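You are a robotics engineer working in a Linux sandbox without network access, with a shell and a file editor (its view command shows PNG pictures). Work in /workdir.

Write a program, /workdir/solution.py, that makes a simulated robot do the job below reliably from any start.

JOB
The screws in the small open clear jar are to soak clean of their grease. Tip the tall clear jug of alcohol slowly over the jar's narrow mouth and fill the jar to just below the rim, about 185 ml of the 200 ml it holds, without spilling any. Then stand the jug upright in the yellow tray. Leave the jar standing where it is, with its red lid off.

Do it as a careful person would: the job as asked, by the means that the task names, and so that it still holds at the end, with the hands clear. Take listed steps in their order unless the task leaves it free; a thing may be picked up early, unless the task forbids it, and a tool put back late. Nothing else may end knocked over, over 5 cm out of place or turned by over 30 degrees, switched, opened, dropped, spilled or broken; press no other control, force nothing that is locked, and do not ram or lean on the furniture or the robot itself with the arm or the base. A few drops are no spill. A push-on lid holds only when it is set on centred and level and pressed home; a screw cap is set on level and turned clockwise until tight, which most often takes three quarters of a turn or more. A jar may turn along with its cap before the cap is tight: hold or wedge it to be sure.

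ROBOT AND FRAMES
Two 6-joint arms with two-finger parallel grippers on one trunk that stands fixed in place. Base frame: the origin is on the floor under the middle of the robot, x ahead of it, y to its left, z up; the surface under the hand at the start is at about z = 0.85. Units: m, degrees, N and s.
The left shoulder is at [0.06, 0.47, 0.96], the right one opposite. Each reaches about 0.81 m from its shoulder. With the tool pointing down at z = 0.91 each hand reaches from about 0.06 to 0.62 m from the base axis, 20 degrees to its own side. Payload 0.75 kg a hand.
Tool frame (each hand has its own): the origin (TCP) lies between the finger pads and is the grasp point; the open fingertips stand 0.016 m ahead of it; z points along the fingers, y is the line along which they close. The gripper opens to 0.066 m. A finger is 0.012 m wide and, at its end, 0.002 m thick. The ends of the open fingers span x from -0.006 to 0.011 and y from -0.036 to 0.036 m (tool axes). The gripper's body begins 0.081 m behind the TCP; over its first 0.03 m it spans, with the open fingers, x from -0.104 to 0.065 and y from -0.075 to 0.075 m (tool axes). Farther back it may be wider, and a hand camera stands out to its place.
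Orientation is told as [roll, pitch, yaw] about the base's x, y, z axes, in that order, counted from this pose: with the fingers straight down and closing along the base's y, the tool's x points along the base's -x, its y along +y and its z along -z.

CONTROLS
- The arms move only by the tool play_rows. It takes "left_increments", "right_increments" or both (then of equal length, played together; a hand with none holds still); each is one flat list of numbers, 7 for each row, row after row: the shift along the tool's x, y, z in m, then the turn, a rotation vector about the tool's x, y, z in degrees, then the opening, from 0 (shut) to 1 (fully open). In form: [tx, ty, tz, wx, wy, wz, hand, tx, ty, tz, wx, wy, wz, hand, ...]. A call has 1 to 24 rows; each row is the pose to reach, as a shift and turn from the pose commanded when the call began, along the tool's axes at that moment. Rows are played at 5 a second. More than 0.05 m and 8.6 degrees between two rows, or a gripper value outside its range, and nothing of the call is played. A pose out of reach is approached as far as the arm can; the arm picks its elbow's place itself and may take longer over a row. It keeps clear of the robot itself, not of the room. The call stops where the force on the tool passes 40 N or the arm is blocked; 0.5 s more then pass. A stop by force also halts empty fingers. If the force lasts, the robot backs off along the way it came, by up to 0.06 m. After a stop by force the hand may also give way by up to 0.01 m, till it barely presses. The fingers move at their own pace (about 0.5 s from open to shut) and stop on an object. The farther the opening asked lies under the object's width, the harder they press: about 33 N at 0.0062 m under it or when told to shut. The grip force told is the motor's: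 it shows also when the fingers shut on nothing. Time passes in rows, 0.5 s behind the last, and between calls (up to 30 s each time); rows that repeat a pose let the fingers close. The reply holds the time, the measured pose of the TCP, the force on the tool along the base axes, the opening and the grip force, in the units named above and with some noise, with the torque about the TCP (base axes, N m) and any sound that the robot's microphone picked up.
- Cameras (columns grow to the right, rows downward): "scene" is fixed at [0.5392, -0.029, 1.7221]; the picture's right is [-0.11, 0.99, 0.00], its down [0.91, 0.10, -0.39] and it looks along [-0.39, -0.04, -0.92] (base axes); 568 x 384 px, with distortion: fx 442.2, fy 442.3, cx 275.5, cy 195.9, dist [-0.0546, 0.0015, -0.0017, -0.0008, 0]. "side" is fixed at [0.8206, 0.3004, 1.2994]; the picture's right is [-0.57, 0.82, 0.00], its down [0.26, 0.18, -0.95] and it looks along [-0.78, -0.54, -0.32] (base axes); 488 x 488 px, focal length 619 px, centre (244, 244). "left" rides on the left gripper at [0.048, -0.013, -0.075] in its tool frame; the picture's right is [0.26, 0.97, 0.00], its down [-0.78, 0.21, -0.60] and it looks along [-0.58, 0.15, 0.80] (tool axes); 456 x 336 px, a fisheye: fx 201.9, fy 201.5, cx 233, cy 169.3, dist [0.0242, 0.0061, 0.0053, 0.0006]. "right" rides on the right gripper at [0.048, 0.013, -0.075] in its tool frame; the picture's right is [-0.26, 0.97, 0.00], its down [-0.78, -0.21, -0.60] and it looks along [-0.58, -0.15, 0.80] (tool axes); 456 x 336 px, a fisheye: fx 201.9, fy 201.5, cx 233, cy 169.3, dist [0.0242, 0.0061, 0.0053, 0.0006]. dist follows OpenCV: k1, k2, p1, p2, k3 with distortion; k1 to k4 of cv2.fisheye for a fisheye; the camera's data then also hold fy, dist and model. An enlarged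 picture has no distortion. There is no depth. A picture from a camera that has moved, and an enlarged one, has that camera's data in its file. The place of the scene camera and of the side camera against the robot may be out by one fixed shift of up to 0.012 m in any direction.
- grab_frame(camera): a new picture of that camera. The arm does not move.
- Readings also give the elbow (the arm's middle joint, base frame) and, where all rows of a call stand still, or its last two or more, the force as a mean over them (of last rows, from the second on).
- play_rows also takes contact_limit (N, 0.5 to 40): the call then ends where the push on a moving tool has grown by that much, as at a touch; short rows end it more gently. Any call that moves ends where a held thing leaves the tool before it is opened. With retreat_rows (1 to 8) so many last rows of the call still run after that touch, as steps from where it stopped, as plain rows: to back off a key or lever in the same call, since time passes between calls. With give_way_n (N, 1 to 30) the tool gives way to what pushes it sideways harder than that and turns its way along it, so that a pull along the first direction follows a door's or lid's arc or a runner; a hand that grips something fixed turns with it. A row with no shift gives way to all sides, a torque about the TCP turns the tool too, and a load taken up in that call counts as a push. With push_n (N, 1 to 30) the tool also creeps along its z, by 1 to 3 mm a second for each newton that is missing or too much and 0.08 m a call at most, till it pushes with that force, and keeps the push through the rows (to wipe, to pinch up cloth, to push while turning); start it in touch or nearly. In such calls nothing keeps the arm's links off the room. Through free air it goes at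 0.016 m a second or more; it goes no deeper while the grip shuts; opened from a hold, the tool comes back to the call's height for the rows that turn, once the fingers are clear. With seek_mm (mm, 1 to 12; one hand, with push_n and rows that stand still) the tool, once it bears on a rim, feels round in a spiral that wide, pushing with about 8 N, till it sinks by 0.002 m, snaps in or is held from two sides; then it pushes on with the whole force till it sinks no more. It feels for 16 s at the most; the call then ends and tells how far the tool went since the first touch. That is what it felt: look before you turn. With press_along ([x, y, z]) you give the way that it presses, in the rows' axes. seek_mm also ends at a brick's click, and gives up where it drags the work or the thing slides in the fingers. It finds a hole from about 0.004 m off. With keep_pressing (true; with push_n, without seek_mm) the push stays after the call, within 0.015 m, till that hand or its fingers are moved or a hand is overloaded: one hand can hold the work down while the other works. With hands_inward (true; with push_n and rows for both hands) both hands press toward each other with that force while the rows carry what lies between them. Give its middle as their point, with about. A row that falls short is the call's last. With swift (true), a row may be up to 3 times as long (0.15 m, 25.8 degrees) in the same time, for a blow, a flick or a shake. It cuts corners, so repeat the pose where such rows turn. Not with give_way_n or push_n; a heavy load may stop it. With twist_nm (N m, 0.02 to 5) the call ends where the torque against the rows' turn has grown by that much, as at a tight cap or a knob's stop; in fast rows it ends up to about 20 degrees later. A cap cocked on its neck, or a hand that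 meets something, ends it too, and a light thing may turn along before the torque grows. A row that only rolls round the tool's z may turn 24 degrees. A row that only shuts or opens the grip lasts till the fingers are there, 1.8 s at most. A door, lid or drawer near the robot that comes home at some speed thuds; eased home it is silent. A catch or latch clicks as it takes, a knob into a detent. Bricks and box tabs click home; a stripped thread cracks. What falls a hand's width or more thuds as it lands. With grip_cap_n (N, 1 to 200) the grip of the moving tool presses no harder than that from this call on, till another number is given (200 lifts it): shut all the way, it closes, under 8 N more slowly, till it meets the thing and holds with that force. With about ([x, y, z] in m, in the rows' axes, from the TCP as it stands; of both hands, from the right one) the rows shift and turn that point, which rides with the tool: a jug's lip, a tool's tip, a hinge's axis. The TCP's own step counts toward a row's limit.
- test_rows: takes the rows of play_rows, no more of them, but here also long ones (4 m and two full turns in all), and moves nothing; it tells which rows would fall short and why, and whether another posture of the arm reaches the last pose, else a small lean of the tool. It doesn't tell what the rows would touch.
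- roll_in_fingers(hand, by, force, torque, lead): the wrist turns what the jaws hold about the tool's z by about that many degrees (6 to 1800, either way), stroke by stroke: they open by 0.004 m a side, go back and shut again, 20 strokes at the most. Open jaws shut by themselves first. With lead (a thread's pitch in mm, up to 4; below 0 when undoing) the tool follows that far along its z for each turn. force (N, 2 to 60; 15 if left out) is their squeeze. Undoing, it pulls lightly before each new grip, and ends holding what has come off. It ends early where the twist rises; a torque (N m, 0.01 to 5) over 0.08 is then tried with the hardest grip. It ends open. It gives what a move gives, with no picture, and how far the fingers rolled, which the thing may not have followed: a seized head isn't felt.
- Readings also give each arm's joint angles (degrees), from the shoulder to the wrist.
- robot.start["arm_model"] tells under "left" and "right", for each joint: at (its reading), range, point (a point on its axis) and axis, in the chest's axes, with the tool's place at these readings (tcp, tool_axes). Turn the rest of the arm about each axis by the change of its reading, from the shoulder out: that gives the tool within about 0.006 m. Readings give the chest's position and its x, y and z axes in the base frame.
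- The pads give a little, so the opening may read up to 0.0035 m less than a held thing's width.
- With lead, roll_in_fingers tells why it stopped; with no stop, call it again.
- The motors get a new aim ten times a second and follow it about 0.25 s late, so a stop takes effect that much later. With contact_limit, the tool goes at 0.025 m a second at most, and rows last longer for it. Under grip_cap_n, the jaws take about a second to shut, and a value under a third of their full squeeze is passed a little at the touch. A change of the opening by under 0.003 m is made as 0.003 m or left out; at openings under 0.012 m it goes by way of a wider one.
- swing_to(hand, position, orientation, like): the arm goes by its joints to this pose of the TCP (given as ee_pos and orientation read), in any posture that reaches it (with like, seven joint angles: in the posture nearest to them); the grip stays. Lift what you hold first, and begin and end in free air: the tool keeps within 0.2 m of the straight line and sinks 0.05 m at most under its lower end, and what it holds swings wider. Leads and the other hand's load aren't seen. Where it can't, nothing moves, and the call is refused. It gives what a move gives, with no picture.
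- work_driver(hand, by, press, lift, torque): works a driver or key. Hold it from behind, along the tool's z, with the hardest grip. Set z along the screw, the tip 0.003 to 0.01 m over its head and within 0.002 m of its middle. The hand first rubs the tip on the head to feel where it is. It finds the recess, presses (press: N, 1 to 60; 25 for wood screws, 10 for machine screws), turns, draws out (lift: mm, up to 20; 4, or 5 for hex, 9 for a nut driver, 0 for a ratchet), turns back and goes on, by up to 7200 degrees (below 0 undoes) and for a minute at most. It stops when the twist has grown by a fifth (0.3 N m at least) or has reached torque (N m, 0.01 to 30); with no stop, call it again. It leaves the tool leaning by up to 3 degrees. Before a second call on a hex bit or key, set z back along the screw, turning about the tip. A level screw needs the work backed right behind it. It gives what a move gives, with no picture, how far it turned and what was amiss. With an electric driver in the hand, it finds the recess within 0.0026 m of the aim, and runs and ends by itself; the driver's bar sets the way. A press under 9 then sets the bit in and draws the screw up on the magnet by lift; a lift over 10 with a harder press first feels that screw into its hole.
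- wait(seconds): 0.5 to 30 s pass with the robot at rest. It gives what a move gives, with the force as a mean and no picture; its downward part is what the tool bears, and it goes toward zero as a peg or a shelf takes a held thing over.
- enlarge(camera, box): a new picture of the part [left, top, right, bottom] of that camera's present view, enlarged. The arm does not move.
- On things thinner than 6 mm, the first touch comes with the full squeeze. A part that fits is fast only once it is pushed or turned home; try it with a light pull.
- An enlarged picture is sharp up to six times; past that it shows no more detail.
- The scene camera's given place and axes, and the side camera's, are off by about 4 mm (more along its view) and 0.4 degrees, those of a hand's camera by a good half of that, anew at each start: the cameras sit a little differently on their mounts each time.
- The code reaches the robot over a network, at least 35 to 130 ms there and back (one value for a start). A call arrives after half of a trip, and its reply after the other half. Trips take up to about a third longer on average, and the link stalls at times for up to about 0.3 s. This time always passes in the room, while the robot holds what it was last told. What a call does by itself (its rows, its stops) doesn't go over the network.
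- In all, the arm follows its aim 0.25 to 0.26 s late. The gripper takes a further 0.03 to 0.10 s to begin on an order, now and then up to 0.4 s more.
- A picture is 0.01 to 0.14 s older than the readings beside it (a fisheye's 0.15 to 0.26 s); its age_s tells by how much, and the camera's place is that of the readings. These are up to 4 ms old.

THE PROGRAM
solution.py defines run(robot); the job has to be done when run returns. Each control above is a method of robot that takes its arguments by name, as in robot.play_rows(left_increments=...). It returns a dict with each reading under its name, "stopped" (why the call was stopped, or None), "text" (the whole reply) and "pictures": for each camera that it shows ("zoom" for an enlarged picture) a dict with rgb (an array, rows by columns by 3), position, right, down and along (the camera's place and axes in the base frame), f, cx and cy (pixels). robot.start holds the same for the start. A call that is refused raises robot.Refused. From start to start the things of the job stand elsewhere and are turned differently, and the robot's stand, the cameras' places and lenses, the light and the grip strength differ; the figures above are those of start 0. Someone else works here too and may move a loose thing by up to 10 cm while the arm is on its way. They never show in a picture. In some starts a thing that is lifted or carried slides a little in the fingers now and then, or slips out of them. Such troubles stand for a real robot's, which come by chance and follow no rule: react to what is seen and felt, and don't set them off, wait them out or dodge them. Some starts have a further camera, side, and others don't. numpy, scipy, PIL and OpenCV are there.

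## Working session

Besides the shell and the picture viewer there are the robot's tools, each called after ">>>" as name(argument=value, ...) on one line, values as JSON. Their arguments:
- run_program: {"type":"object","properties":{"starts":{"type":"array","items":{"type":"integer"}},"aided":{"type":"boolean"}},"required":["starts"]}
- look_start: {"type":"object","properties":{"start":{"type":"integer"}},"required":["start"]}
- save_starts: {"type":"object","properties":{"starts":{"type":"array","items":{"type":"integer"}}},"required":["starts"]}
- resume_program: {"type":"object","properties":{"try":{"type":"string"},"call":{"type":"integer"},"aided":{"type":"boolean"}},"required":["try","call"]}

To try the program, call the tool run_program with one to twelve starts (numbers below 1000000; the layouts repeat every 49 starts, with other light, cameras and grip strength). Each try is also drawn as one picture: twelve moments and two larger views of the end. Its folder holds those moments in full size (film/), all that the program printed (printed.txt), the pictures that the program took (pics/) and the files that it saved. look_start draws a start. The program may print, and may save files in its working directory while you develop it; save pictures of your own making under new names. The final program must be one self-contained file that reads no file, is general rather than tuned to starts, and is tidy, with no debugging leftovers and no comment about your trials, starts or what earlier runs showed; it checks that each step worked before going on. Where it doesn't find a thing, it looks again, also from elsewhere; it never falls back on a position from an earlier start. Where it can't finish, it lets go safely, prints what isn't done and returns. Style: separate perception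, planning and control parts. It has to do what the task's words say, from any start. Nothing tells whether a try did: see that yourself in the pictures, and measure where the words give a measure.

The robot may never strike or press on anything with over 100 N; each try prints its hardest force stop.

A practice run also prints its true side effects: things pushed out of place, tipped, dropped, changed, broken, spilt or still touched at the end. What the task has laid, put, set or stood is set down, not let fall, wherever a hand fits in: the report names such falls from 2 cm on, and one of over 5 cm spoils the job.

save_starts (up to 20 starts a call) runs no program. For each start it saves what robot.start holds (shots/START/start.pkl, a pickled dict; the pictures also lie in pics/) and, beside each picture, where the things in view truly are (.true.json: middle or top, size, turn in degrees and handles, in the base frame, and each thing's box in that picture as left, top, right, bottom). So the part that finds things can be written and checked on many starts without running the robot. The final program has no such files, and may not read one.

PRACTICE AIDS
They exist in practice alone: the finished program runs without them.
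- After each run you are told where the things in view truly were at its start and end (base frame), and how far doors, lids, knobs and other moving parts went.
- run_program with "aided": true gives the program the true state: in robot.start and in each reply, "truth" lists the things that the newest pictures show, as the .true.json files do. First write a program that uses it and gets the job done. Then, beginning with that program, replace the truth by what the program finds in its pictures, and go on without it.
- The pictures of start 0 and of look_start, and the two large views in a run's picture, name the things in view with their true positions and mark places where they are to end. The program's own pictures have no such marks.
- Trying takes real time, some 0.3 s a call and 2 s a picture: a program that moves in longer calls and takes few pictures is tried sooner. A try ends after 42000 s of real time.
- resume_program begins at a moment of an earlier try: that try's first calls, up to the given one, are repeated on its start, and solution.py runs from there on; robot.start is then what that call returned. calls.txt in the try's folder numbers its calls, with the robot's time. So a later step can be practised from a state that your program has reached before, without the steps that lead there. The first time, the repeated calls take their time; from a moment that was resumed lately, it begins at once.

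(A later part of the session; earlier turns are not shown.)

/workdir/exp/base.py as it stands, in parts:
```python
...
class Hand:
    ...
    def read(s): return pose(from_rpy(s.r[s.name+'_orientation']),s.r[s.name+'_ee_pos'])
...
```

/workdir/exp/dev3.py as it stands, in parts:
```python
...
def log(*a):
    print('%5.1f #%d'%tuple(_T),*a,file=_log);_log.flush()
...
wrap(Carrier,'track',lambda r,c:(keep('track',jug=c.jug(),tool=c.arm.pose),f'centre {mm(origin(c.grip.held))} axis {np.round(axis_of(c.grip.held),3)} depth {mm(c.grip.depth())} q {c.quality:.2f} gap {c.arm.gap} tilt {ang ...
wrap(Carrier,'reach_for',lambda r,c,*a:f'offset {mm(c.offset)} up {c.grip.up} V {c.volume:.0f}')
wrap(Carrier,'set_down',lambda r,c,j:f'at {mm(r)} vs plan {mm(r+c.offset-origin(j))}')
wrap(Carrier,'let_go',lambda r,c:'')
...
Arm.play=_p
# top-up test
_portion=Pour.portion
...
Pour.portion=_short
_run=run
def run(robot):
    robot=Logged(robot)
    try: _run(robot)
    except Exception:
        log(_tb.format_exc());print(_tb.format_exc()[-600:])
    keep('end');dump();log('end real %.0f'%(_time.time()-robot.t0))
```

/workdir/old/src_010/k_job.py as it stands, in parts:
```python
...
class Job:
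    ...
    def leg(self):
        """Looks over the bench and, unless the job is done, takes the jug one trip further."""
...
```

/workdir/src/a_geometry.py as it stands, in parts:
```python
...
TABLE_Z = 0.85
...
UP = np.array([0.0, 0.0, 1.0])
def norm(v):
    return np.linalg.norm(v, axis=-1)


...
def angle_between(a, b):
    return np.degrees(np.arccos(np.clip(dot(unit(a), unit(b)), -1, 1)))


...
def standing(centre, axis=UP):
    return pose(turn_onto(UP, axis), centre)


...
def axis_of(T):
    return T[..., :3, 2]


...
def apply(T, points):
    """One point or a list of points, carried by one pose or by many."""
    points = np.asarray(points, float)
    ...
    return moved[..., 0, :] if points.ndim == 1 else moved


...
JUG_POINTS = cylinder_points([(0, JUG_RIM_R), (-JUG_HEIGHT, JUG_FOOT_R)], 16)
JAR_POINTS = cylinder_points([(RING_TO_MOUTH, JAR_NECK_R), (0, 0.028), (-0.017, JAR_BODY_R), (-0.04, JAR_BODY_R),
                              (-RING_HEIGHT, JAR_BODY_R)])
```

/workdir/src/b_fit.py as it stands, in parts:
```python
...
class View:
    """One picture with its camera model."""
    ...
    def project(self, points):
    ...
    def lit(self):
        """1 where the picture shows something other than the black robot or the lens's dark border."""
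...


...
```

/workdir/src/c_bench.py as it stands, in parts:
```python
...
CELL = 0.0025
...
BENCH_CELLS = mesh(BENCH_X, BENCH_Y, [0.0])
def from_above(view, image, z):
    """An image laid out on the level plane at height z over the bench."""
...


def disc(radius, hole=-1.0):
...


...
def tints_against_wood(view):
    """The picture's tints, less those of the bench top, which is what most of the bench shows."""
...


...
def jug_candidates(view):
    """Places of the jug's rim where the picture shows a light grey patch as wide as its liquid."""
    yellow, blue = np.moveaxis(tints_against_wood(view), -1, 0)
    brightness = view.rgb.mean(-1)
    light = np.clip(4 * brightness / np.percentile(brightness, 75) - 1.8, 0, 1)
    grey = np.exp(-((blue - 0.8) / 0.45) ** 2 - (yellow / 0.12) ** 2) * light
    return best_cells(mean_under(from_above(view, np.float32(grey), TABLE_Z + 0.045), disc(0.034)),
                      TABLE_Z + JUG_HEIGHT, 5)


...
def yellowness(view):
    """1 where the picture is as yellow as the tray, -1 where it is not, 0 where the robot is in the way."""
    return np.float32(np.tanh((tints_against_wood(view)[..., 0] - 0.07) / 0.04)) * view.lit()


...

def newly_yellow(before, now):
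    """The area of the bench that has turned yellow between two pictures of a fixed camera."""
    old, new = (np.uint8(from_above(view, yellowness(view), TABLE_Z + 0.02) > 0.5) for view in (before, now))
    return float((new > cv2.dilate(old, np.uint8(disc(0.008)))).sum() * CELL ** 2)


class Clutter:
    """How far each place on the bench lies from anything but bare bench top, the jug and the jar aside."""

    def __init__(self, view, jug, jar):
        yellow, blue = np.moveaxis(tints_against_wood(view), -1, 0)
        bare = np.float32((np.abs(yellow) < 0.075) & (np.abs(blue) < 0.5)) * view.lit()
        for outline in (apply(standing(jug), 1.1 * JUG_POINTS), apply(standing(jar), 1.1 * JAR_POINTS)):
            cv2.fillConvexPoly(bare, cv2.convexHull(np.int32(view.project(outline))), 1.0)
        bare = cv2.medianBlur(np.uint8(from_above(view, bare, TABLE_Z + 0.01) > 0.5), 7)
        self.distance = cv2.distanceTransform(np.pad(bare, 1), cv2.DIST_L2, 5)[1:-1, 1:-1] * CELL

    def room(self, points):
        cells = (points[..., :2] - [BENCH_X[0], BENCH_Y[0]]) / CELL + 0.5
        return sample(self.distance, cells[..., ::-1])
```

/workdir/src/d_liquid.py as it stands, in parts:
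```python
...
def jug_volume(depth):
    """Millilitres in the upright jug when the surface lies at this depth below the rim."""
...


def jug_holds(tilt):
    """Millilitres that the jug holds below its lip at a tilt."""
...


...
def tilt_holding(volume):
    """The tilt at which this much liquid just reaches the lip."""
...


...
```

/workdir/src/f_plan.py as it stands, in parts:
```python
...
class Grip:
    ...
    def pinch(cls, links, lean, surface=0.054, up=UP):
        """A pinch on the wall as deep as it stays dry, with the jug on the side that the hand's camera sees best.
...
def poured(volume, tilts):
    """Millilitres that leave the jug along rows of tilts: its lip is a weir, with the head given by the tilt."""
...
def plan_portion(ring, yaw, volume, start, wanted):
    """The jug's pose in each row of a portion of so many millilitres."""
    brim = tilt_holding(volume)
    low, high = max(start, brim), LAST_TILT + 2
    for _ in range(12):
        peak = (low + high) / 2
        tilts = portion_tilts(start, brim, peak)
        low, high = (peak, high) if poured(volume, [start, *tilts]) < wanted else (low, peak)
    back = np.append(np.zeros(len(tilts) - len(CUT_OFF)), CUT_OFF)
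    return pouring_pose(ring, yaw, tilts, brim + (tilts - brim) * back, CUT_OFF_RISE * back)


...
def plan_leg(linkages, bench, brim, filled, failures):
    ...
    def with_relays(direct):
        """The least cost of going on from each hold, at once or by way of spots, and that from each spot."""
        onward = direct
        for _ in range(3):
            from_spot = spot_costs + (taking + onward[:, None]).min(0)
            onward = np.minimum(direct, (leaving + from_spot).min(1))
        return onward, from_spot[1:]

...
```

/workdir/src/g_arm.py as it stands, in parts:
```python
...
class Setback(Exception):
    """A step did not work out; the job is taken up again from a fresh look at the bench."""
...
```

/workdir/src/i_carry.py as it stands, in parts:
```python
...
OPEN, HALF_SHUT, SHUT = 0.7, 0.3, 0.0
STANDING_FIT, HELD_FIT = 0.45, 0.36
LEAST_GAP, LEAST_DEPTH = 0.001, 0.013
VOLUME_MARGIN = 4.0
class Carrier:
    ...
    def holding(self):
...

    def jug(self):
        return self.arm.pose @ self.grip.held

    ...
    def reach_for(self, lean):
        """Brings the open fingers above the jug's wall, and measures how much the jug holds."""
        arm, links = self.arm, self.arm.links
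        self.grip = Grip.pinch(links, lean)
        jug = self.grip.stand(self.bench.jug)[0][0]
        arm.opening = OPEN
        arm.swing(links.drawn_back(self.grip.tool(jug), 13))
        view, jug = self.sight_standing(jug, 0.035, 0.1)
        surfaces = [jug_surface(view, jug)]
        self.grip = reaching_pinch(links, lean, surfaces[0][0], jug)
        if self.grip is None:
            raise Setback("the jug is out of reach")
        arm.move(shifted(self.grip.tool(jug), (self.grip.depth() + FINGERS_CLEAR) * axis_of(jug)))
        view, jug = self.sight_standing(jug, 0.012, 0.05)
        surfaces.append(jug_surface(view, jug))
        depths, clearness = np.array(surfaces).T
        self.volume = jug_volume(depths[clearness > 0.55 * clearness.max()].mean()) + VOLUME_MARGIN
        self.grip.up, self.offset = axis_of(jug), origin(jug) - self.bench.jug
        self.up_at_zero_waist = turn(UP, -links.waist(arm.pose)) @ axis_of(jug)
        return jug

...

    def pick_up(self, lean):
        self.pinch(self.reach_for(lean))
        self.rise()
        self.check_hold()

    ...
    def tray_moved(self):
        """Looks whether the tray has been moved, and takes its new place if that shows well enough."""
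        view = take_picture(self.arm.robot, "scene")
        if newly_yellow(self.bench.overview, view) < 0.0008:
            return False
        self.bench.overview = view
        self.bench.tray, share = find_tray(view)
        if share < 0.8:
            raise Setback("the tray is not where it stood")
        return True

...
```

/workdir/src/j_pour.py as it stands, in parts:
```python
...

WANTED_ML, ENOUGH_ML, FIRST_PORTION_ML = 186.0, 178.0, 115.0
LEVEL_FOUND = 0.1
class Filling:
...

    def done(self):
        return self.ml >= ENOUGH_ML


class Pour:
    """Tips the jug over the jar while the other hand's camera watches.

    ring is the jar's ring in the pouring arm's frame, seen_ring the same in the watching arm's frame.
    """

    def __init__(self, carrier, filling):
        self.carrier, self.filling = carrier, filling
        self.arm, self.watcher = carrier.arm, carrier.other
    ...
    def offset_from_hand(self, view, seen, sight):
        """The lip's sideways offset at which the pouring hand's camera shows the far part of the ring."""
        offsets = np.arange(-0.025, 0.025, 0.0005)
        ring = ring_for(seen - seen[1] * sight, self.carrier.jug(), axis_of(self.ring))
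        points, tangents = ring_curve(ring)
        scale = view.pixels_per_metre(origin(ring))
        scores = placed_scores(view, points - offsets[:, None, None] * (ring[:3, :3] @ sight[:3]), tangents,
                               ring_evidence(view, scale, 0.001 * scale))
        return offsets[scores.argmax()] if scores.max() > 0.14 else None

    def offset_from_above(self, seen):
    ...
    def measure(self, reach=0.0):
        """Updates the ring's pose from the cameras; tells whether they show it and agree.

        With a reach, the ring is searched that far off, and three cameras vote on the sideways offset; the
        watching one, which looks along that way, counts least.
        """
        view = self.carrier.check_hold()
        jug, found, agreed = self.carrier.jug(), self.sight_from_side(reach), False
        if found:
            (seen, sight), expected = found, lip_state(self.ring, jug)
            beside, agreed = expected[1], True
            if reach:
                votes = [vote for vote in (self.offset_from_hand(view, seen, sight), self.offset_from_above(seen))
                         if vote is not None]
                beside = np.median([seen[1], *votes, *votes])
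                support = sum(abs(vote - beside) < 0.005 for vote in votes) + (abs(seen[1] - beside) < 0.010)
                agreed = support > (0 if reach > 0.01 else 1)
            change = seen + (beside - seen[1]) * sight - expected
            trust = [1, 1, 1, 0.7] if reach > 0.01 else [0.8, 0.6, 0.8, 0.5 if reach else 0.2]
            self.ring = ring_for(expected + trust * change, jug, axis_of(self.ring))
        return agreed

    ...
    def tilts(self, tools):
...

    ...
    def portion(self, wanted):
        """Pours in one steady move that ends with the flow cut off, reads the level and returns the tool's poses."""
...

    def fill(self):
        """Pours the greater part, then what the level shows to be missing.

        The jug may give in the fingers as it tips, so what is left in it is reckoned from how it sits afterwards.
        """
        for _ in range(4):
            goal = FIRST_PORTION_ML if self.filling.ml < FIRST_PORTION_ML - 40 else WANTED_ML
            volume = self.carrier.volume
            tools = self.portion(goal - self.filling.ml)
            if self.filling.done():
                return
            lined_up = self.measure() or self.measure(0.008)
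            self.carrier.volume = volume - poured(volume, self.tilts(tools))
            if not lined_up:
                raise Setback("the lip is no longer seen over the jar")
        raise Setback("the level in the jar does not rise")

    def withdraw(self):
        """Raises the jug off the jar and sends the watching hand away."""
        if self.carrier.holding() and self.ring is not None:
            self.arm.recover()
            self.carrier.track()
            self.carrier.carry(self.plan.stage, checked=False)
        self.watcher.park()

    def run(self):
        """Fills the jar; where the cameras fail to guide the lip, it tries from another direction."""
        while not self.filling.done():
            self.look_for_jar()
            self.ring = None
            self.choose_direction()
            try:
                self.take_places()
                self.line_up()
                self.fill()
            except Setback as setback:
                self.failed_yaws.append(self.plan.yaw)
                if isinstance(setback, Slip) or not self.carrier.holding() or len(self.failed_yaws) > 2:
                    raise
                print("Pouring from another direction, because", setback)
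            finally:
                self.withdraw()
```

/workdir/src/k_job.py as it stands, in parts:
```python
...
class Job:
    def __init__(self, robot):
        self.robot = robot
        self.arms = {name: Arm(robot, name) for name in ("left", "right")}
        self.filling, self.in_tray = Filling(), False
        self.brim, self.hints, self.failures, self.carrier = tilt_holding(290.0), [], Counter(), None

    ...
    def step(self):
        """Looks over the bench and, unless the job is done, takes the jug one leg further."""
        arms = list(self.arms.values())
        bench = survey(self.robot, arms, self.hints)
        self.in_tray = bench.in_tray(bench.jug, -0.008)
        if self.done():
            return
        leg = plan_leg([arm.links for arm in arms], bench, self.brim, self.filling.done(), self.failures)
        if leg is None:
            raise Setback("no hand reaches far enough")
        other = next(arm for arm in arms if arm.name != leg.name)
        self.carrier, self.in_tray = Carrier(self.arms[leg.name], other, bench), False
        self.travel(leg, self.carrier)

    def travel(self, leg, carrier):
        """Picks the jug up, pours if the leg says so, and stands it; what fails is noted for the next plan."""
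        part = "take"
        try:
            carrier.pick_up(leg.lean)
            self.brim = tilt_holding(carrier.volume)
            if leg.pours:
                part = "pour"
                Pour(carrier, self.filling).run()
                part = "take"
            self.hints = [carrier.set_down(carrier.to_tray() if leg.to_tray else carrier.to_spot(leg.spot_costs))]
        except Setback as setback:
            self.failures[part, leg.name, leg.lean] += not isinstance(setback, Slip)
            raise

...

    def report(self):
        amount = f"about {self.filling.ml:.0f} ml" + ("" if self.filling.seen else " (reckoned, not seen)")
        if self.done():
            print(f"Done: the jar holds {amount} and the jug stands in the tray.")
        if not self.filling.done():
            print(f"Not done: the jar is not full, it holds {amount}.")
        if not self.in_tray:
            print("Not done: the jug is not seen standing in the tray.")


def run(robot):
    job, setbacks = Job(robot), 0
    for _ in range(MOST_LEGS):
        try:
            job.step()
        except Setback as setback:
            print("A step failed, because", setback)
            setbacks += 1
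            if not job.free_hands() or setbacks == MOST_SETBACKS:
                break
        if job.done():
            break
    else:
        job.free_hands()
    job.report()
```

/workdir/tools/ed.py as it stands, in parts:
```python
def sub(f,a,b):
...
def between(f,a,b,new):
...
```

```bash
cd /workdir; cat > my/s1.py <<'E'
import re,glob,numpy as np
n=0;legs=0
for f in sorted(glob.glob('runs/01[0125]_start*/log.txt')):
    L=open(f).read().splitlines();prev=None;out=[];lean='';n+=1
    for l in L:
        if 'plan_leg' in l: prev=None;lean=' '.join(l.split()[3:6]);legs+=1
        m=re.search(r'^ *(\S+) #(\d+) track centre \[([^\]]*)\].*depth (\S+) q (\S+) gap (\S+) tilt (\S+)',l)
        if m:
            c=np.array(list(map(float,m[3].split())));d=float(m[4])
            if prev is not None and (np.linalg.norm(c-prev[0])>5): out.append(f'  t {m[1]} #{m[2]} {lean} depth {prev[1]}->{d} moved {np.round(c-prev[0],1)} q {m[5]} gap {m[6]} tilt {m[7]}')
            prev=(c,d)
        if 'left the tool' in l and 'follow' in l: out.append('  '+l[:90]+f' depth {prev and prev[1]} {lean}')
    if out: print(f[5:-8]);print('\n'.join(out))
print(n,legs)
E
python my/s1.py; cat runs/010_start102/log.txt | grep -B12 -A6 "left the tool" | cut -c1-180 | head -60
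```

```text
010_start102
   25.1 #21 follow SETBACK the right arm was stopped (stopped in row 6 (right hand): the hel depth 26.7 right lean 0
010_start4
  t 61.8 #55 right lean 0 depth 31.0->25.3 moved [ 0.3 -0.3  5.8] q 0.58 gap 0.0023 tilt 27.8
010_start445
  t 29.6 #24 right lean 0 depth 30.3->26.0 moved [-3.  -1.6  5.8] q 0.55 gap 0.0026 tilt 30.9
010_start494
  t 28.8 #24 right lean 0 depth 34.5->17.4 moved [ 0.5 -0.8 17.5] q 0.54 gap 0.0027 tilt 28.2
  t 34.1 #27 right lean 0 depth 17.6->12.3 moved [ 0.  -0.4  5.6] q 0.53 gap 0.0027 tilt 1.1
  t 35.8 #29 right lean 0 depth 12.3->5.4 moved [0.3 0.  7.1] q 0.54 gap 0.0027 tilt 0.2
  t 77.8 #62 right lean 0 depth 34.2->26.6 moved [-1.6 -0.8  8. ] q 0.56 gap 0.0034 tilt 28.6
010_start543
  t 76.0 #89 right lean 0 depth 34.7->30.2 moved [-1.1 -0.9  5.2] q 0.60 gap 0.0026 tilt 1.6
011_start1
  t 73.0 #53 left lean 30 depth 26.8->25.3 moved [-2.7  4.1  4.6] q 0.51 gap 0.0065 tilt 4.4
011_start102
  t 31.2 #29 right lean 0 depth 27.6->20.5 moved [ 0.6 -0.2  7.4] q 0.55 gap 0.0025 tilt 30.6
011_start2
  t 22.4 #20 right lean 30 depth 25.3->24.4 moved [-2.3 -3.7  4. ] q 0.55 gap 0.0065 tilt 4.0
  t 39.9 #34 right lean 30 depth 23.7->23.5 moved [-4.7  3.5 -2.3] q 0.52 gap 0.0044 tilt 38.9
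011_start9
  t 30.8 #29 right lean 10 depth 29.0->22.5 moved [ 0.7 -0.9  6.7] q 0.51 gap 0.0026 tilt 26.8
012_start2
  t 26.8 #23 right lean 0 depth 32.7->15.1 moved [ 0.4 -0.7 18.5] q 0.57 gap 0.0027 tilt 4.7
012_start38
  t 30.5 #24 right lean 38 depth 13.9->12.0 moved [-1.8 -3.4  5.9] q 0.39 gap 0.0072 tilt 4.2
  t 119.8 #99 left lean 30 depth 26.0->20.8 moved [-2.8 -5.4  6.1] q 0.57 gap 0.0031 tilt 11.6
012_start4
  t 20.0 #18 right lean 0 depth 32.9->15.7 moved [-0.3 -1.4 18.5] q 0.57 gap 0.0027 tilt 0.7
  t 89.1 #70 right lean 0 depth 33.1->-6.8 moved [ 0.5 -0.7 42. ] q 0.57 gap 0.003 tilt 6.7
  t 182.7 #144 right lean 0 depth 32.6->25.7 moved [-1.  -0.8  7.5] q 0.57 gap 0.0027 tilt 26.8
  t 197.3 #153 right lean 0 depth 25.6->18.8 moved [-0.4 -0.1  6.9] q 0.54 gap 0.0027 tilt 48.7
012_start7
  t 78.5 #70 left lean 0 depth 24.0->9.3 moved [ 0.3  0.1 15.1] q 0.53 gap 0.004 tilt 0.8
015_start1
  t 26.3 #20 right lean 20 depth 27.2->16.5 moved [ 2.5 -2.3 12. ] q 0.59 gap 0.0034 tilt 3.7
015_start28
   75.0 #60 follow SETBACK the left arm was stopped (stopped in row 6 (left hand): the held  depth 20.3 left lean 30
  t 288.9 #236 left lean 0 depth 17.4->11.2 moved [0.1 0.8 6. ] q 0.50 gap 0.0019 tilt 35.0
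015_start5
  t 28.0 #26 left lean 0 depth 34.6->28.1 moved [-0.6  0.7  7.1] q 0.51 gap 0.0024 tilt 13.2
48 77
 12.9 #10 follow right n 6 err [-1.8  1.4 -1.3] 0.8 ease 39 z 0.9997 (0.00s)
 12.9 #11 fit_jug [ 1.1  0.4 -0.8] lean 0.5 q 0.68 (0.09s)
 12.9 #11 jug_surface 49.5 V 296 score 0.31 (0.01s)
 12.9 #11 reach_for offset [-0.1  4.4  2.9] up [ 0.0282 -0.0256  0.9993] V 301 (0.33s)
 15.5 #12 follow right n 9 err [ 1.8 -1.1  1.3] 0.6 ease 40 z 0.9472 (0.01s)
 15.5 #13 fit_jug [ 1.8 -2.  -0.9] lean 0.2 q 0.64 (0.06s)
 18.5 #16 search_held_jug [1.7 2.8 2.4] q 0.58 (0.12s)
 18.5 #16 track centre [  0.5 -40.7 -26.7] axis [-0.02  -0.005 -1.   ] depth 26.9 q 0.58 gap 0.0027 tilt 2.6 2 (0.15s)
 20.3 #17 follow right n 5 err [-1.9 -1.2 -7. ] 1.4 ease 45 z 0.9629 (0.00s)
 20.3 #18 track centre [  0.6 -40.7 -26.6] axis [-0.02  -0.005 -1.   ] depth 26.8 q 0.58 gap 0.0027 tilt 3.3 3 (0.03s)
 22.5 #19 follow right n 7 err [0.1 1.  0.1] 0.1 ease 39 z 0.9951 (0.00s)
 22.5 #20 track centre [  0.6 -40.7 -26.5] axis [-0.02  -0.005 -1.   ] depth 26.7 q 0.57 gap 0.0027 tilt 3.3 3 (0.03s)
 25.1 #21 follow SETBACK the right arm was stopped (stopped in row 6 (right hand): the held thing left the tool; the commanded pose is now the measured one)
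 25.1 #21 take_places SETBACK the right arm was stopped (stopped in row 6 (right hand): the held thing left the tool; the commanded pose is now the measured one)
 25.1 #22 search_held_jug [-10.2  -4.4 -45.3] q 0.21 (0.12s)
 25.1 #22 track SETBACK the jug is no longer in the fingers
 25.1 #22 Traceback (most recent call last):
  File "solution.py", line 1542, in run
    job.leg()
    ~~~~~~~^^
--
    ~~~~~~~~~~~~~~~^^^^^^^
  File "solution.py", line 1577, in g
    try: r=f(*a,**k)
           ~^^^^^^^^
  File "solution.py", line 1059, in follow
    self.play(commands)
    ~~~~~~~~~^^^^^^^^^^
  File "solution.py", line 1615, in _p
    q0=a.links.joints(a.pose);c0=a.links.joints(a.command);_play(a,c)
                                                           ~~~~~^^^^^
  File "solution.py", line 1038, in play
    raise Setback(f"the {self.name} arm was stopped ({reply['stopped']})")
<run_path>.Setback: the right arm was stopped (stopped in row 6 (right hand): the held thing left the tool; the commanded pose is now the measured one)

During handling of the above exception, another exception occurred:

Traceback (most recent call last):
  File "solution.py", line 1621, in run
    try: _run(robot)
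```

```bash
cd /workdir; cat > my/s2.py <<'E'
import re,glob,numpy as np
H=[];A=[];V=[]
for f in sorted(glob.glob('runs/01[125]_start*/log.txt')):
    first=True
    for l in open(f):
        m=re.search(r'reach_for offset.* V (\d+)',l)
        if m and first: V.append(int(m[1]));first=False
        if ' measure ' in l and 'hand' in l:
            n=[list(map(float,x.split())) for x in re.findall(r'\[([^\]]*)\]',l)]
            m=re.search(r'hand (\S+) above (\S+)',l)
            if len(n)==3:
                h,a=[np.nan if x=='-' else float(x) for x in m.groups()]
                H.append(h-n[1][1]);A.append(a-n[1][1])
                if abs(H[-1])>11 or abs(A[-1])>11 or abs(h-a)>7: print(f[5:-8],l[:150].rstrip())
H,A=np.array(H),np.array(A)
print(len(H),np.isnan(H).sum(),np.isnan(A).sum(),np.nanpercentile(abs(H),[50,90,97,100]),np.nanpercentile(abs(A),[50,90,97,100]),np.nanpercentile(abs(A-H),[50,90,97,100]))
print(sorted(V))
E
python my/s2.py; grep -A14 "tilt after" runs/015_start16/log.txt | cut -c1-170; grep -E "newly|find_tray" runs/015_start*/log.txt | grep newly | awk '{print $(NF-1)}' | sort | tail -12 | tr '\n' ' '; grep -E "jug_surface" runs/015_start28/log.txt | cut -c1-80
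```

```text
012_start21  42.3 #37 measure 1 exp [  1.8   2.7  45.0  49.7] obs [ -0.5 -10.7  46.1  49.0] -> [  0.1   0.8  42.3  49.2] gap 17.6 hand 1.5 above 0.8 (0.19s)
012_start21  53.2 #55 measure 1 exp [ -5.1   0.0  23.5  63.3] obs [ -5.5 -10.5  27.4  64.2] -> [ -4.7  -0.3  24.0  63.8] gap 13.8 hand -0.5 above 1.8 (0.21s)
012_start4 156.2 #127 measure 0 exp [ -0.2   0.7  47.4  48.3] obs [  5.1   9.6  43.8  47.4] -> [  5.2   3.6  45.8  47.7] gap 15.7 hand - above -2.4 (0.20s)
012_start4 156.2 #130 measure 0 exp [  5.5   3.4  45.8  47.7] obs [  5.3   9.6  44.1  47.6] -> [  5.3   3.6  46.2  47.6] gap 15.9 hand - above -2.4 (0.20s)
015_start28 222.8 #177 measure 1 exp [ -4.8   0.7  33.2  62.8] obs [-28.2   0.5  23.7  65.6] -> [-28.3   6.4  25.9  64.8] gap 25.1 hand 24.5 above 6.4 (0.23s)
015_start28 226.3 #181 measure 1 exp [  0.3   1.2  21.7  63.4] obs [  3.0  -4.6  17.5  63.3] -> [  2.4   0.6  19.8  63.3] gap 6.8 hand 24.5 above 0.2 (0.21s)
015_start28 228.4 #185 measure 0 exp [  0.7   0.8  14.9  65.5] obs [ -0.9   3.4  15.8  65.4] -> [ -0.7   9.3  19.1  65.4] gap 8.5 hand 24.5 above 14.9 (0.22s)
015_start28 228.4 #188 measure 1 exp [ -0.7   9.3  18.9  65.4] obs [ -1.0   3.0  14.9  65.4] -> [ -0.9  11.2  18.6  65.4] gap 8.1 hand 24.5 above 12.5 (0.23s)
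015_start28 376.3 #299 measure 1 exp [  1.2   1.2  37.0  60.9] obs [ -7.5  -2.2  24.8  61.2] -> [-12.9  22.0  33.9  61.1] gap 24.9 hand 22.0 above - (0.29s)
015_start38 139.4 #112 measure 1 exp [  3.2   1.7  50.2  42.1] obs [  1.9  14.4  42.2  42.5] -> [  0.7   9.5  40.8  42.4] gap 10.5 hand 9.5 above 2.6 (0.19s)
015_start38 141.5 #116 measure 1 exp [  1.4  -0.2  33.8  43.9] obs [  2.1   3.3  34.8  44.0] -> [  1.4  -0.1  33.9  44.0] gap 6.3 hand 0.0 above -7.1 (0.18s)
114 15 5 [ 4.    9.66 21.65 29.1 ] [ 3.1    8.7   11.728 12.3  ] [ 1.9    6.12   9.888 24.3  ]
[228, 230, 235, 237, 239, 240, 242, 249, 249, 249, 257, 258, 258, 263, 267, 269, 270, 270, 272, 272, 275, 277, 282, 283, 284, 286, 286, 291, 298, 298, 301, 308, 310, 318, 320, 320]
 59.8 #56 tilt after 67.1
 64.7 #57 follow right n 14 err [ 1.4 -0.8  2.1] 0.2 ease 17 z 1.0699 F 29 (0.15s)
 64.7 #58 track centre [ -3.8 -42.2 -29.2] axis [-0.177 -0.024 -0.984] depth 30.4 q 0.52 gap 0.003 tilt 27.7 28 (0.03s)
 68.2 #60 follow left n 13 err [-1.  -0.9 -0.6] 0.7 ease 37 z 1.0798 F 8 (0.01s)
 71.5 #61 follow left n 13 err [ 1.2  2.6 -1.4] 0.9 ease 14 z 1.1489 F 9 (0.01s)
 71.5 #62 newly_yellow 0.00006 (0.08s)
 75.5 #63 follow right n 14 err [-0.7 -0.5  2.1] 0.5 ease 17 z 1.0183 F 9 (0.01s)
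 75.5 #64 track centre [ -3.2 -42.1 -29.8] axis [-0.17  -0.026 -0.985] depth 31.0 q 0.54 gap 0.0028 tilt 11.8 11 (0.03s)
 79.1 #65 follow right n 14 err [0.6 1.5 3.9] 0.9 ease 17 z 0.9981 F 12 (0.01s)
 79.1 #66 track centre [ -3.8 -42.  -29.4] axis [-0.177 -0.021 -0.984] depth 30.5 q 0.56 gap 0.0028 tilt 1.1 1 (0.03s)
 79.1 #67 newly_yellow 0.00224 (0.09s)
 79.1 #67 find_tray [270.5  51.9 883.7] share 0.62  (0.33s)
 79.1 #68 track centre [ -3.8 -42.  -29.4] axis [-0.177 -0.021 -0.984] depth 30.5 q 0.56 gap 0.0028 tilt 1.1 1 (0.03s)
 84.8 #69 follow right n 19 err [-0.   0.6 -0.8] 0.4 ease 29 z 0.9632 F 5 (0.01s)
 84.8 #70 track centre [ -3.9 -42.1 -29.2] axis [-0.178 -0.021 -0.984] depth 30.3 q 0.53 gap 0.0028 tilt 0.3 0 (0.03s)
0.00000 0.00000 0.00000 0.00000 0.00000 0.00000 0.00000 0.00000 0.00000 0.00001 0.00006 0.00224  15.3 #9 jug_surface 53.0 V 279 score 0.59 (0.01s)
 17.4 #11 jug_surface 53.0 V 279 score 0.51 (0.01s)
 58.5 #43 jug_surface 52.0 V 284 score 0.58 (0.01s)
 61.0 #45 jug_surface 52.0 V 284 score 0.60 (0.01s)
110.0 #81 jug_surface 73.5 V 184 score 0.10 (0.01s)
112.6 #83 jug_surface 86.0 V 128 score 0.36 (0.01s)
158.4 #121 jug_surface 77.0 V 168 score 0.11 (0.01s)
160.6 #123 jug_surface 88.0 V 119 score 0.55 (0.01s)
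346.3 #271 jug_surface 47.0 V 308 score 0.05 (0.01s)
348.6 #273 jug_surface 85.5 V 130 score 0.14 (0.01s)
```

```bash
cd /workdir; grep -B8 -A3 "SETBACK" runs/015_start11/log.txt | cut -c1-170 | head -30; cat runs/015_start16/calls.txt | sed -n 58,70p | cut -c1-120; ls runs/015_start16/pics | grep scene | head -20
```

```text
58 64.8 s grab_frame
59 65.0 s enlarge
60 68.2 s play_rows
61 71.5 s play_rows
62 71.6 s grab_frame
63 75.5 s play_rows
64 75.6 s grab_frame
65 79.1 s play_rows
66 79.2 s grab_frame
67 79.4 s grab_frame
68 79.9 s grab_frame
69 84.8 s play_rows
70 85.0 s grab_frame
000_scene.json
000_scene.png
004_scene.json
004_scene.png
026_scene.json
026_scene.png
073_scene.json
073_scene.png
079_scene.json
079_scene.png
099_scene.json
099_scene.png
118_scene.json
118_scene.png
124_scene.json
124_scene.png
143_scene.json
143_scene.png
```

```bash
cd /workdir; python - <<'E'
from PIL import Image
ims=[Image.open(f'runs/015_start16/pics/{n}_scene.png').convert('RGB') for n in ('004','073','079')]
W,H=ims[0].size
o=Image.new('RGB',(W*3,H))
for i,m in enumerate(ims): o.paste(m,(i*W,0))
o.save('my/a.png')
E
```

```text
(no output)
```

View /workdir/my/a.png

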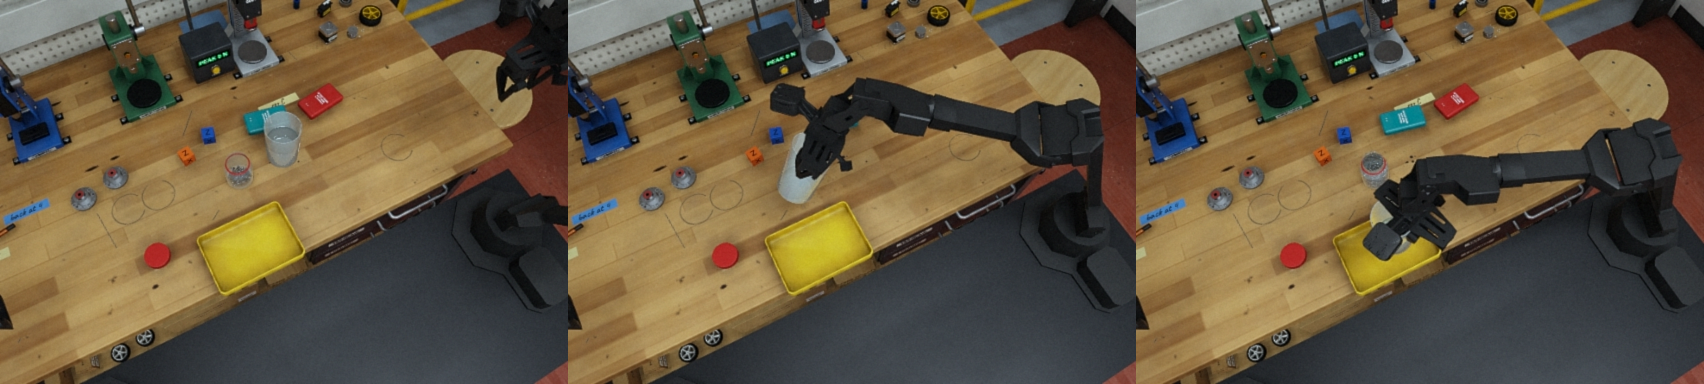

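```bash
cd /workdir; cat tools/lib.py | head -40; cat > my/s3.py <<'E'
import sys;sys.path.insert(0,'tools')
from lib import *
exec(''.join(open(f).read()+'\n' for f in sorted(__import__('glob').glob('src/[a-d]*.py'))))
import json
from PIL import Image
def load(n):
    d=json.load(open(f'runs/015_start16/pics/{n}.json'));d['rgb']=np.array(Image.open(f'runs/015_start16/pics/{n}.png').convert('RGB'));return View(d)
a,b=load('004_scene'),load('079_scene')
old,new=(np.uint8(from_above(v,yellowness(v),TABLE_Z+0.02)>0.5) for v in (a,b))
m=new>cv2.dilate(old,np.uint8(disc(0.008)))
p=BENCH_CELLS[m.ravel()];print(m.sum()*CELL**2,np.percentile(b.project(p+0.87*UP),[5,50,95],axis=0))
E
python my/s3.py
```

```text
import glob,json,sys,pickle,time,os
sys.path.insert(0,'/workdir/tools')
from tile import tile
exec(''.join(open(f).read() for f in sorted(glob.glob('/workdir/src/*.py'))))
np.set_printoptions(precision=4,suppress=True,linewidth=170)
def load(f):
    p=json.load(open(f[:-4]+'.json'));p['rgb']=cv2.imread(f)[:,:,::-1].copy();return View(p)
def draw(v,sets,k=2,box=None,gain=1.0,rad=4):
    im=cv2.resize(np.clip(v.rgb[:,:,::-1]*gain,0,255).astype(np.uint8),None,fx=k,fy=k,interpolation=cv2.INTER_CUBIC)
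    cols=[(0,255,0),(255,255,0),(0,255,255),(255,0,255),(255,128,0),(0,128,255)]
    for i,X in enumerate(sets):
        for a,b in (v.project(X) if np.shape(X)[-1]==3 else np.array(X)).reshape(-1,2):
            if abs(a)<5000 and abs(b)<5000: cv2.circle(im,(int(round((a*k-.5)*4)),int(round((b*k-.5)*4))),rad,cols[i%6],-1,cv2.LINE_AA,2)
    if box: im=im[int(box[1]*k):int(box[3]*k),int(box[0]*k):int(box[2]*k)]
    return np.ascontiguousarray(im)
def tool_of(v,name):
    sg=1 if name=='left' else -1
    C=np.array([[0.26*sg,0.97,0],[-0.78,0.21*sg,-0.6],[-0.58,0.15*sg,0.8]]);U,_,V=np.linalg.svd(C);C=U@V
    R=v.axes.T@C;return pose(R,v.position-R@[0.048,-0.013*sg,-0.075])
0.00224375 [[268.3383 114.9924]
 [278.6326 122.342 ]
 [288.0077 129.0708]]
```

```bash
cd /workdir; python - <<'E'
import re,glob,numpy as np
C=[]
for f in sorted(glob.glob('runs/01[125]_start*/log.txt')):
    s=[float(x) for x in re.findall(r'jug_surface .* score (\S+)',open(f).read())]
    v=re.findall(r'jug_surface .* V (\d+)',open(f).read())
    for i in range(0,len(s)-1,2):
        C.append((max(s[i:i+2]),f[5:-8],v[i:i+2],s[i:i+2]))
for c in sorted(C)[:8]: print(c)
E
python - <<'E'
exec(open('/workdir/tools/lib.py').read())
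for t in (76,78,80,82,84,86): print(t,round(float(jug_holds(t))),end='; ')
print()
for V in (228,215,200,150):
    v,ml,start=V,0,tilt_holding(V)-3.5
    for k in range(4):
        goal=115 if ml<75 else 184
        j=plan_portion(standing([0.4,0,0.9]),0.0,v,start,goal-ml);t=angle_between(UP,axis_of(j));a=poured(v,[start,*t]);v-=a;ml+=a;start=t[-1]
        print(V,k,'peak %.1f ml %.0f left %.0f'%(t.max(),ml,v))
        if ml>178: break
E
ls my/t*.py; ls shots | wc -l; sed -n 1,30p my/t8.py
```

```text
(0.14, '015_start28', ['308', '130'], [0.05, 0.14])
(0.3, '011_start20', ['242', '249'], [0.22, 0.3])
(0.3, '012_start27', ['298', '298'], [0.26, 0.3])
(0.31, '012_start7', ['318', '330'], [0.31, 0.23])
(0.31, '015_start11', ['291', '291'], [0.31, 0.31])
(0.32, '011_start1', ['239', '239'], [0.32, 0.24])
(0.32, '012_start14', ['237', '242'], [0.32, 0.23])
(0.32, '012_start38', ['318', '323'], [0.32, 0.14])
76 61; 78 46; 80 33; 82 21; 84 11; 86 3; 
228 0 peak 74.6 ml 108 left 120
228 1 peak 83.1 ml 184 left 44
215 0 peak 75.8 ml 107 left 108
215 1 peak 84.0 ml 178 left 37
200 0 peak 77.2 ml 105 left 95
200 1 peak 84.0 ml 163 left 37
200 2 peak 84.0 ml 169 left 31
200 3 peak 84.0 ml 172 left 28
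150 0 peak 81.9 ml 97 left 53
150 1 peak 84.0 ml 116 left 34
150 2 peak 84.0 ml 120 left 30
150 3 peak 84.0 ml 122 left 28
my/t1.py
my/t10.py
my/t11.py
my/t12.py
my/t13.py
my/t14.py
my/t2.py
my/t3.py
my/t4.py
my/t5.py
my/t6.py
my/t7.py
my/t8.py
my/t9.py
39
exec(open('tools/lib.py').read())
cam=sys.argv[1];ims=[]
for s in map(int,sys.argv[2:]):
    f=f'shots/{s}/pics/000_{cam}.png'
    if not os.path.exists(f): continue
    v=load(f);T={}
    for g in glob.glob(f'shots/{s}/pics/*.true.json'):
        for t in json.load(open(g))['things']: T[t['name']]=t
    jug=np.array(T['alcohol jug']['centre'])+[0,0,.06];jar=np.array(T['screw jar']['centre']);jar[2]=.917;tr=T['kitting tray']
    t0=time.time()
    R=[fit_ring(v,standing(c),0.008) for c in jar_candidates(v)]
    J=[fit_jug(v,standing(c),0.02,0.0,0.01) for c in jug_candidates(v)]
    tray,q=find_tray(v);t0=time.time()-t0
    fm=lambda L,true:' '.join(('[%.2f]' if norm(origin(a)[:2]-true[:2])<0.03 else '%.2f')%b for a,b in L)
    print(s,'jar',fm(R,jar),'| jug',fm(J,jug),'| tray %.2f'%q,np.round((origin(tray)-tr['centre']-[0,0,.015])*1000),np.round((azimuth(tray[:3,0])-tr['yaw']+90)%180-90),'t %.1f'%t0)
    if len(ims)<12:
        c=Clutter(v,jug,jar);im=np.clip(from_above(v,v.rgb,0.86),0,255)[:,:,::-1].astype(np.uint8).copy()
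        im[c.distance==0]=im[c.distance==0]//2+np.uint8([100,0,100]);im[np.abs(c.distance-0.06)<0.0015]=(0,255,0);ims.append(im[::-1,::-1].copy())
cv2.imwrite('my/a.png',tile(ims,3,600))
```

```bash
cd /workdir; cat tools/ed.py; python my/t8.py scene $(seq 0 38) | cut -c1-200 | sed 's/.*| tray/tray/' > my/o1.txt; python - <<'E'
exec(open('tools/ed.py').read())
import os;os.chdir('/workdir')
print(open('tools/ed.py').read())
E
```

```text
def sub(f,a,b):
    s=open(f).read();assert s.count(a)==1,(f,a,s.count(a));open(f,'w').write(s.replace(a,b))
def between(f,a,b,new):
    s=open(f).read();assert s.count(a)==1,(f,a,s.count(a));i=s.index(a);j=s.index(b,i) if b else len(s);open(f,'w').write(s[:i]+new+s[j:])
def sub(f,a,b):
    s=open(f).read();assert s.count(a)==1,(f,a,s.count(a));open(f,'w').write(s.replace(a,b))
def between(f,a,b,new):
    s=open(f).read();assert s.count(a)==1,(f,a,s.count(a));i=s.index(a);j=s.index(b,i) if b else len(s);open(f,'w').write(s[:i]+new+s[j:])
```

```bash
cd /workdir; python - <<'E'
exec(open('tools/ed.py').read())
f='src/c_bench.py'
sub(f,'''    return np.float32(np.tanh((tints_against_wood(view)[..., 0] - 0.07) / 0.04)) * view.lit()
''','''    yellow, blue = np.moveaxis(tints_against_wood(view), -1, 0)
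    return np.float32(np.tanh(np.minimum((yellow - 0.07) / 0.04, (0.6 - blue) / 0.2))) * view.lit()
''')
between(f,'def newly_yellow(','class Clutter','''def silhouette(view, place, points):
    """1 where the picture shows a standing thing that is given by points round it."""
    mask = np.zeros((view.height, view.width), np.float32)
    return cv2.fillConvexPoly(mask, cv2.convexHull(np.int32(view.project(place + 1.1 * points))), 1.0)


def newly_yellow(before, now, jug):
    """The area of the bench that has turned yellow between two pictures of a fixed camera, and was in view before."""
    old, new = (np.uint8(from_above(before, np.float32(image), TABLE_Z + 0.02) > 0.5) for image in
                (silhouette(before, jug, JUG_POINTS) + (yellowness(before) > -0.5), yellowness(now)))
    return float((new > cv2.dilate(old, np.uint8(disc(0.008)))).sum() * CELL ** 2)


''')
sub(f,'''        bare = np.float32((np.abs(yellow) < 0.075) & (np.abs(blue) < 0.5)) * view.lit()
        for outline in (apply(standing(jug), 1.1 * JUG_POINTS), apply(standing(jar), 1.1 * JAR_POINTS)):
            cv2.fillConvexPoly(bare, cv2.convexHull(np.int32(view.project(outline))), 1.0)
''','''        wood = np.float32((np.abs(yellow) < 0.075) & (np.abs(blue) < 0.5)) * view.lit()
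        bare = np.max([wood, silhouette(view, jug, JUG_POINTS), silhouette(view, jar, JAR_POINTS)], 0)
''')
f='src/f_plan.py'
sub(f,'LAST_TILT + 2\n','LAST_TILT + 4\n')
f='src/i_carry.py'
sub(f,'newly_yellow(self.bench.overview, view)','newly_yellow(self.bench.overview, view, self.bench.jug)')
sub(f,'STANDING_FIT, HELD_FIT = 0.45, 0.36','STANDING_FIT, HELD_FIT, SURFACE_FOUND = 0.45, 0.36, 0.18')
sub(f,'''        self.volume = jug_volume(depths[clearness > 0.55 * clearness.max()].mean()) + VOLUME_MARGIN
''','''        if clearness.max() > SURFACE_FOUND:
            self.volume = jug_volume(depths[clearness > 0.55 * clearness.max()].mean()) + VOLUME_MARGIN
''')
sub(f,'''and measures how much the jug holds."""''','''and measures how much the jug holds if that shows."""''')
sub(f,'''    def pick_up(self, lean):
        self.pinch(self.reach_for(lean))
''','''    def pick_up(self, lean, to_pour):
        jug = self.reach_for(lean)
        if to_pour and self.volume is None:
            raise Setback("the level in the jug does not show")
        self.pinch(jug)
''')
sub(f,'''    def jug(self):
''','''    def lost(self):
        return self.pinched and not self.holding()

    def jug(self):
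''')
f='src/j_pour.py'
between(f,'WANTED_ML, ENOUGH_ML','class Pour:','''WANTED_ML, ENOUGH_ML, BRIMFUL_ML = 184.0, 178.0, 198.0
FIRST_PORTION_ML, SAFE_PORTION_ML, DREGS_ML = 115.0, 45.0, 25.0
LEVEL_FOUND = 0.1


class Filling:
    """How much the jar holds so far, whether a camera has confirmed that, and whether the jug has run out."""

    def __init__(self):
        self.ml, self.seen, self.run_out = 0.0, True, False

    def full(self):
        return self.ml >= ENOUGH_ML

    def ended(self):
        return self.full() or self.run_out

    def next_portion(self):
        """First the greater part, then what is missing; only half of that while the level is not seen."""
        if FIRST_PORTION_ML - self.ml > SAFE_PORTION_ML:
            return FIRST_PORTION_ML - self.ml
        missing = WANTED_ML - self.ml
        return missing if self.seen or missing < SAFE_PORTION_ML else missing / 2


''')
sub(f,'''        return offsets[scores.argmax()] if scores.max() > 0.14 else None
''','''        best = offsets[scores.argmax()]
        return best if scores.max() > 0.14 and abs(best) < 0.024 else None
''')
sub(f,'''                         if vote is not None]
''','''                         if vote is not None and abs(vote - seen[1]) < 0.016]
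''')
between(f,'    def fill(self):','    def withdraw','''    def fill(self):
        """Pours in portions till the level is right or the jug has run out.

        The jug may give in the fingers as it tips, so what is left in it is reckoned from how it sits afterwards.
        """
        for _ in range(5):
            volume = self.carrier.volume
            tools = self.portion(self.filling.next_portion())
            self.filling.run_out = self.carrier.volume < DREGS_ML
            if self.filling.ended():
                return
            lined_up = self.measure() or self.measure(0.008)
            self.carrier.volume = volume - poured(volume, self.tilts(tools))
            if not lined_up:
                raise Setback("the lip is no longer seen over the jar")
        raise Setback("the level in the jar does not rise")

''')
sub(f,'while not self.filling.done():','while not self.filling.ended():')
f='src/k_job.py'
sub(f,'self.filling, self.in_tray = Filling(), False','self.filling, self.in_tray, self.dropped = Filling(), False, False')
sub(f,'''    def done(self):
        return self.filling.done() and self.in_tray
''','''    def ended(self):
        return self.filling.ended() and self.in_tray
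''')
sub(f,'''unless the job is done, takes''','''unless the job has ended, takes''')
sub(f,'''        if self.done():
            return
''','''        if self.ended():
            return
''')
sub(f,'self.brim, self.filling.done(), self.failures','self.brim, self.filling.ended(), self.failures')
sub(f,'''            carrier.pick_up(leg.lean)
            self.brim = tilt_holding(carrier.volume)
''','''            carrier.pick_up(leg.lean, leg.pours)
            self.brim = tilt_holding(carrier.volume) if carrier.volume else self.brim
''')
sub(f,'''            self.failures[part, leg.name, leg.lean] += not isinstance(setback, Slip)
''','''            self.failures[part, leg.name, leg.lean] += not (isinstance(setback, Slip) or carrier.lost())
''')
sub(f,'''        for _ in range(3):
            try:
                if carrier and carrier.holding():''','''        for _ in range(3):
            self.dropped = self.dropped or bool(carrier and carrier.lost())
            try:
                if carrier and carrier.holding():''')
between(f,'    def report(self):','def run(robot)','''    def report(self):
        filling, amount = self.filling, f"about {self.filling.ml:.0f} ml"
        faults = [text for holds, text in (
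            (not filling.full(), f"Not done: the jar holds only {amount}."),
            (filling.run_out and not filling.full(), "The jug has no more to give."),
            (filling.ml > BRIMFUL_ML, "Not as asked: the jar is full to the brim and may have run over."),
            (not filling.seen, f"Not confirmed: the level in the jar did not show; {amount} is only reckoned."),
            (self.dropped, "Not as asked: the jug slipped out of the fingers, and alcohol may have been spilt."),
            (not self.in_tray, "Not done: the jug is not seen standing in the tray.")) if holds]
        print("\\n".join(faults) or f"Done: the jar holds {amount} and the jug stands in the tray.")


''')
sub(f,'        if job.done():\n','        if job.ended():\n')
sub('exp/dev3.py','V {c.volume:.0f}\')\nwrap(Carrier,\'set_down\'','V {c.volume or -1:.0f}\')\nwrap(Carrier,\'set_down\'')
between('exp/dev3.py','# top-up test','_run=run','')
E
grep -n "done()" src/*; python my/t8.py scene $(seq 0 38) | cut -c1-200 | sed 's/.*| tray/tray/' > my/o2.txt; paste my/o1.txt my/o2.txt | awk '{$1=$1};1' | head -40; sed -i 's/print(m.sum/print(newly_yellow(a,b,np.array([0.45,-0.1,0.97])));print(m.sum/' my/s3.py; python my/s3.py 2>&1 | head -2
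```

```text
tray 0.96 [-2. 1. -1.] -1.0 t 0.8 tray 0.96 [-2. 1. -1.] -1.0 t 0.8
tray 0.50 [ 1. -0. 3.] -0.0 t 0.8 tray 0.50 [ 1. -0. 3.] -0.0 t 0.8
tray 1.00 [0. 4. 2.] -0.0 t 0.8 tray 1.00 [0. 4. 2.] -0.0 t 0.8
tray 0.74 [ 7. -6. 2.] 0.0 t 0.8 tray 0.74 [ 7. -6. 2.] 0.0 t 0.7
tray 1.00 [ 3. -12. 1.] -0.0 t 0.8 tray 1.00 [ 3. -12. 1.] -0.0 t 0.8
tray 1.00 [-8. -7. 6.] 1.0 t 0.8 tray 1.00 [-8. -7. 6.] 1.0 t 0.7
tray 1.00 [-13. 14. -2.] -1.0 t 0.8 tray 1.00 [-13. 14. -2.] -1.0 t 0.7
tray 0.96 [-8. 2. 7.] 0.0 t 0.8 tray 0.96 [-8. 2. 7.] 0.0 t 0.7
tray 0.80 [-4. 4. -0.] -1.0 t 0.8 tray 0.80 [-4. 4. -0.] -1.0 t 0.8
tray 1.00 [-1. -7. 5.] -0.0 t 0.8 tray 1.00 [-1. -7. 5.] -0.0 t 0.7
tray 0.60 [ 8. -11. -1.] 1.0 t 0.8 tray 0.60 [ 8. -11. -1.] 1.0 t 0.8
tray 1.00 [-12. 10. -1.] -1.0 t 0.8 tray 1.00 [-12. 10. -1.] -1.0 t 0.7
tray 0.97 [ 7. 12. -5.] 0.0 t 0.8 tray 0.97 [ 7. 12. -5.] 0.0 t 0.8
tray 1.00 [ 4. 5. -2.] -1.0 t 0.8 tray 1.00 [ 4. 5. -2.] -1.0 t 0.7
tray 1.00 [ 2. -5. 4.] -1.0 t 0.8 tray 1.00 [ 2. -5. 4.] -1.0 t 0.7
tray 1.00 [-1. 7. 5.] -1.0 t 0.8 tray 1.00 [-1. 7. 5.] -1.0 t 0.7
tray 1.00 [-3. -7. 11.] -1.0 t 0.8 tray 1.00 [-3. -7. 11.] -1.0 t 0.7
tray 0.86 [-3. -2. -2.] -1.0 t 0.8 tray 0.86 [-3. -2. -2.] -1.0 t 0.7
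tray 1.00 [-17. 12. 4.] 0.0 t 0.8 tray 1.00 [-17. 12. 4.] 0.0 t 0.7
tray 1.00 [3. 6. 2.] 0.0 t 0.7 tray 1.00 [3. 6. 2.] 0.0 t 0.7
tray 1.00 [ 2. -8. 5.] 0.0 t 0.8 tray 1.00 [ 2. -8. 5.] 0.0 t 0.7
tray 1.00 [19. 12. -0.] -1.0 t 0.7 tray 1.00 [19. 12. -0.] -1.0 t 0.7
tray 0.99 [ 9. -6. -6.] 0.0 t 0.8 tray 0.99 [ 9. -6. -6.] 0.0 t 0.7
tray 0.76 [-4. 14. 1.] 1.0 t 0.7 tray 0.76 [-4. 14. 1.] 1.0 t 0.7
tray 0.71 [13. 4. -1.] -1.0 t 0.8 tray 0.71 [13. 4. -1.] -1.0 t 0.8
tray 0.99 [ 0. 3. -1.] -1.0 t 0.8 tray 0.99 [ 0. 3. -1.] -1.0 t 0.7
tray 1.00 [ 3. -2. 1.] 0.0 t 0.8 tray 1.00 [ 3. -2. 1.] 0.0 t 0.7
tray 1.00 [-10. 2. 4.] 1.0 t 0.7 tray 1.00 [-10. 2. 4.] 1.0 t 0.7
tray 0.62 [-2. 8. -3.] 0.0 t 0.7 tray 0.62 [-2. 8. -3.] 0.0 t 0.7
tray 0.99 [11. 6. 8.] 1.0 t 0.7 tray 0.99 [11. 6. 8.] 1.0 t 0.7
tray 1.00 [-6. 12. 8.] -1.0 t 0.7 tray 1.00 [-6. 12. 8.] -1.0 t 0.7
tray 1.00 [-10. 10. -1.] 0.0 t 0.7 tray 1.00 [-10. 10. -1.] 0.0 t 0.7
tray 0.62 [-10. -1. 3.] 0.0 t 0.7 tray 0.62 [-10. -1. 3.] 0.0 t 0.7
tray 1.00 [ 1. -10. 7.] -0.0 t 0.7 tray 1.00 [ 1. -10. 7.] -0.0 t 0.7
tray 0.59 [-8. 11. -1.] 2.0 t 0.7 tray 0.59 [-8. 11. -1.] 2.0 t 0.7
tray 0.89 [-8. 2. -0.] 0.0 t 0.7 tray 0.89 [-8. 2. -0.] 0.0 t 0.7
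tray 0.88 [ -2. -11. -0.] 1.0 t 0.7 tray 0.88 [ -2. -11. -0.] 1.0 t 0.7
tray 0.82 [10. 1. 0.] 0.0 t 0.7 tray 0.82 [10. 1. 0.] 0.0 t 0.7
tray 0.81 [-4. 10. 1.] 1.0 t 0.7 tray 0.81 [-4. 10. 1.] 1.0 t 0.8
0.0
Traceback (most recent call last):
```

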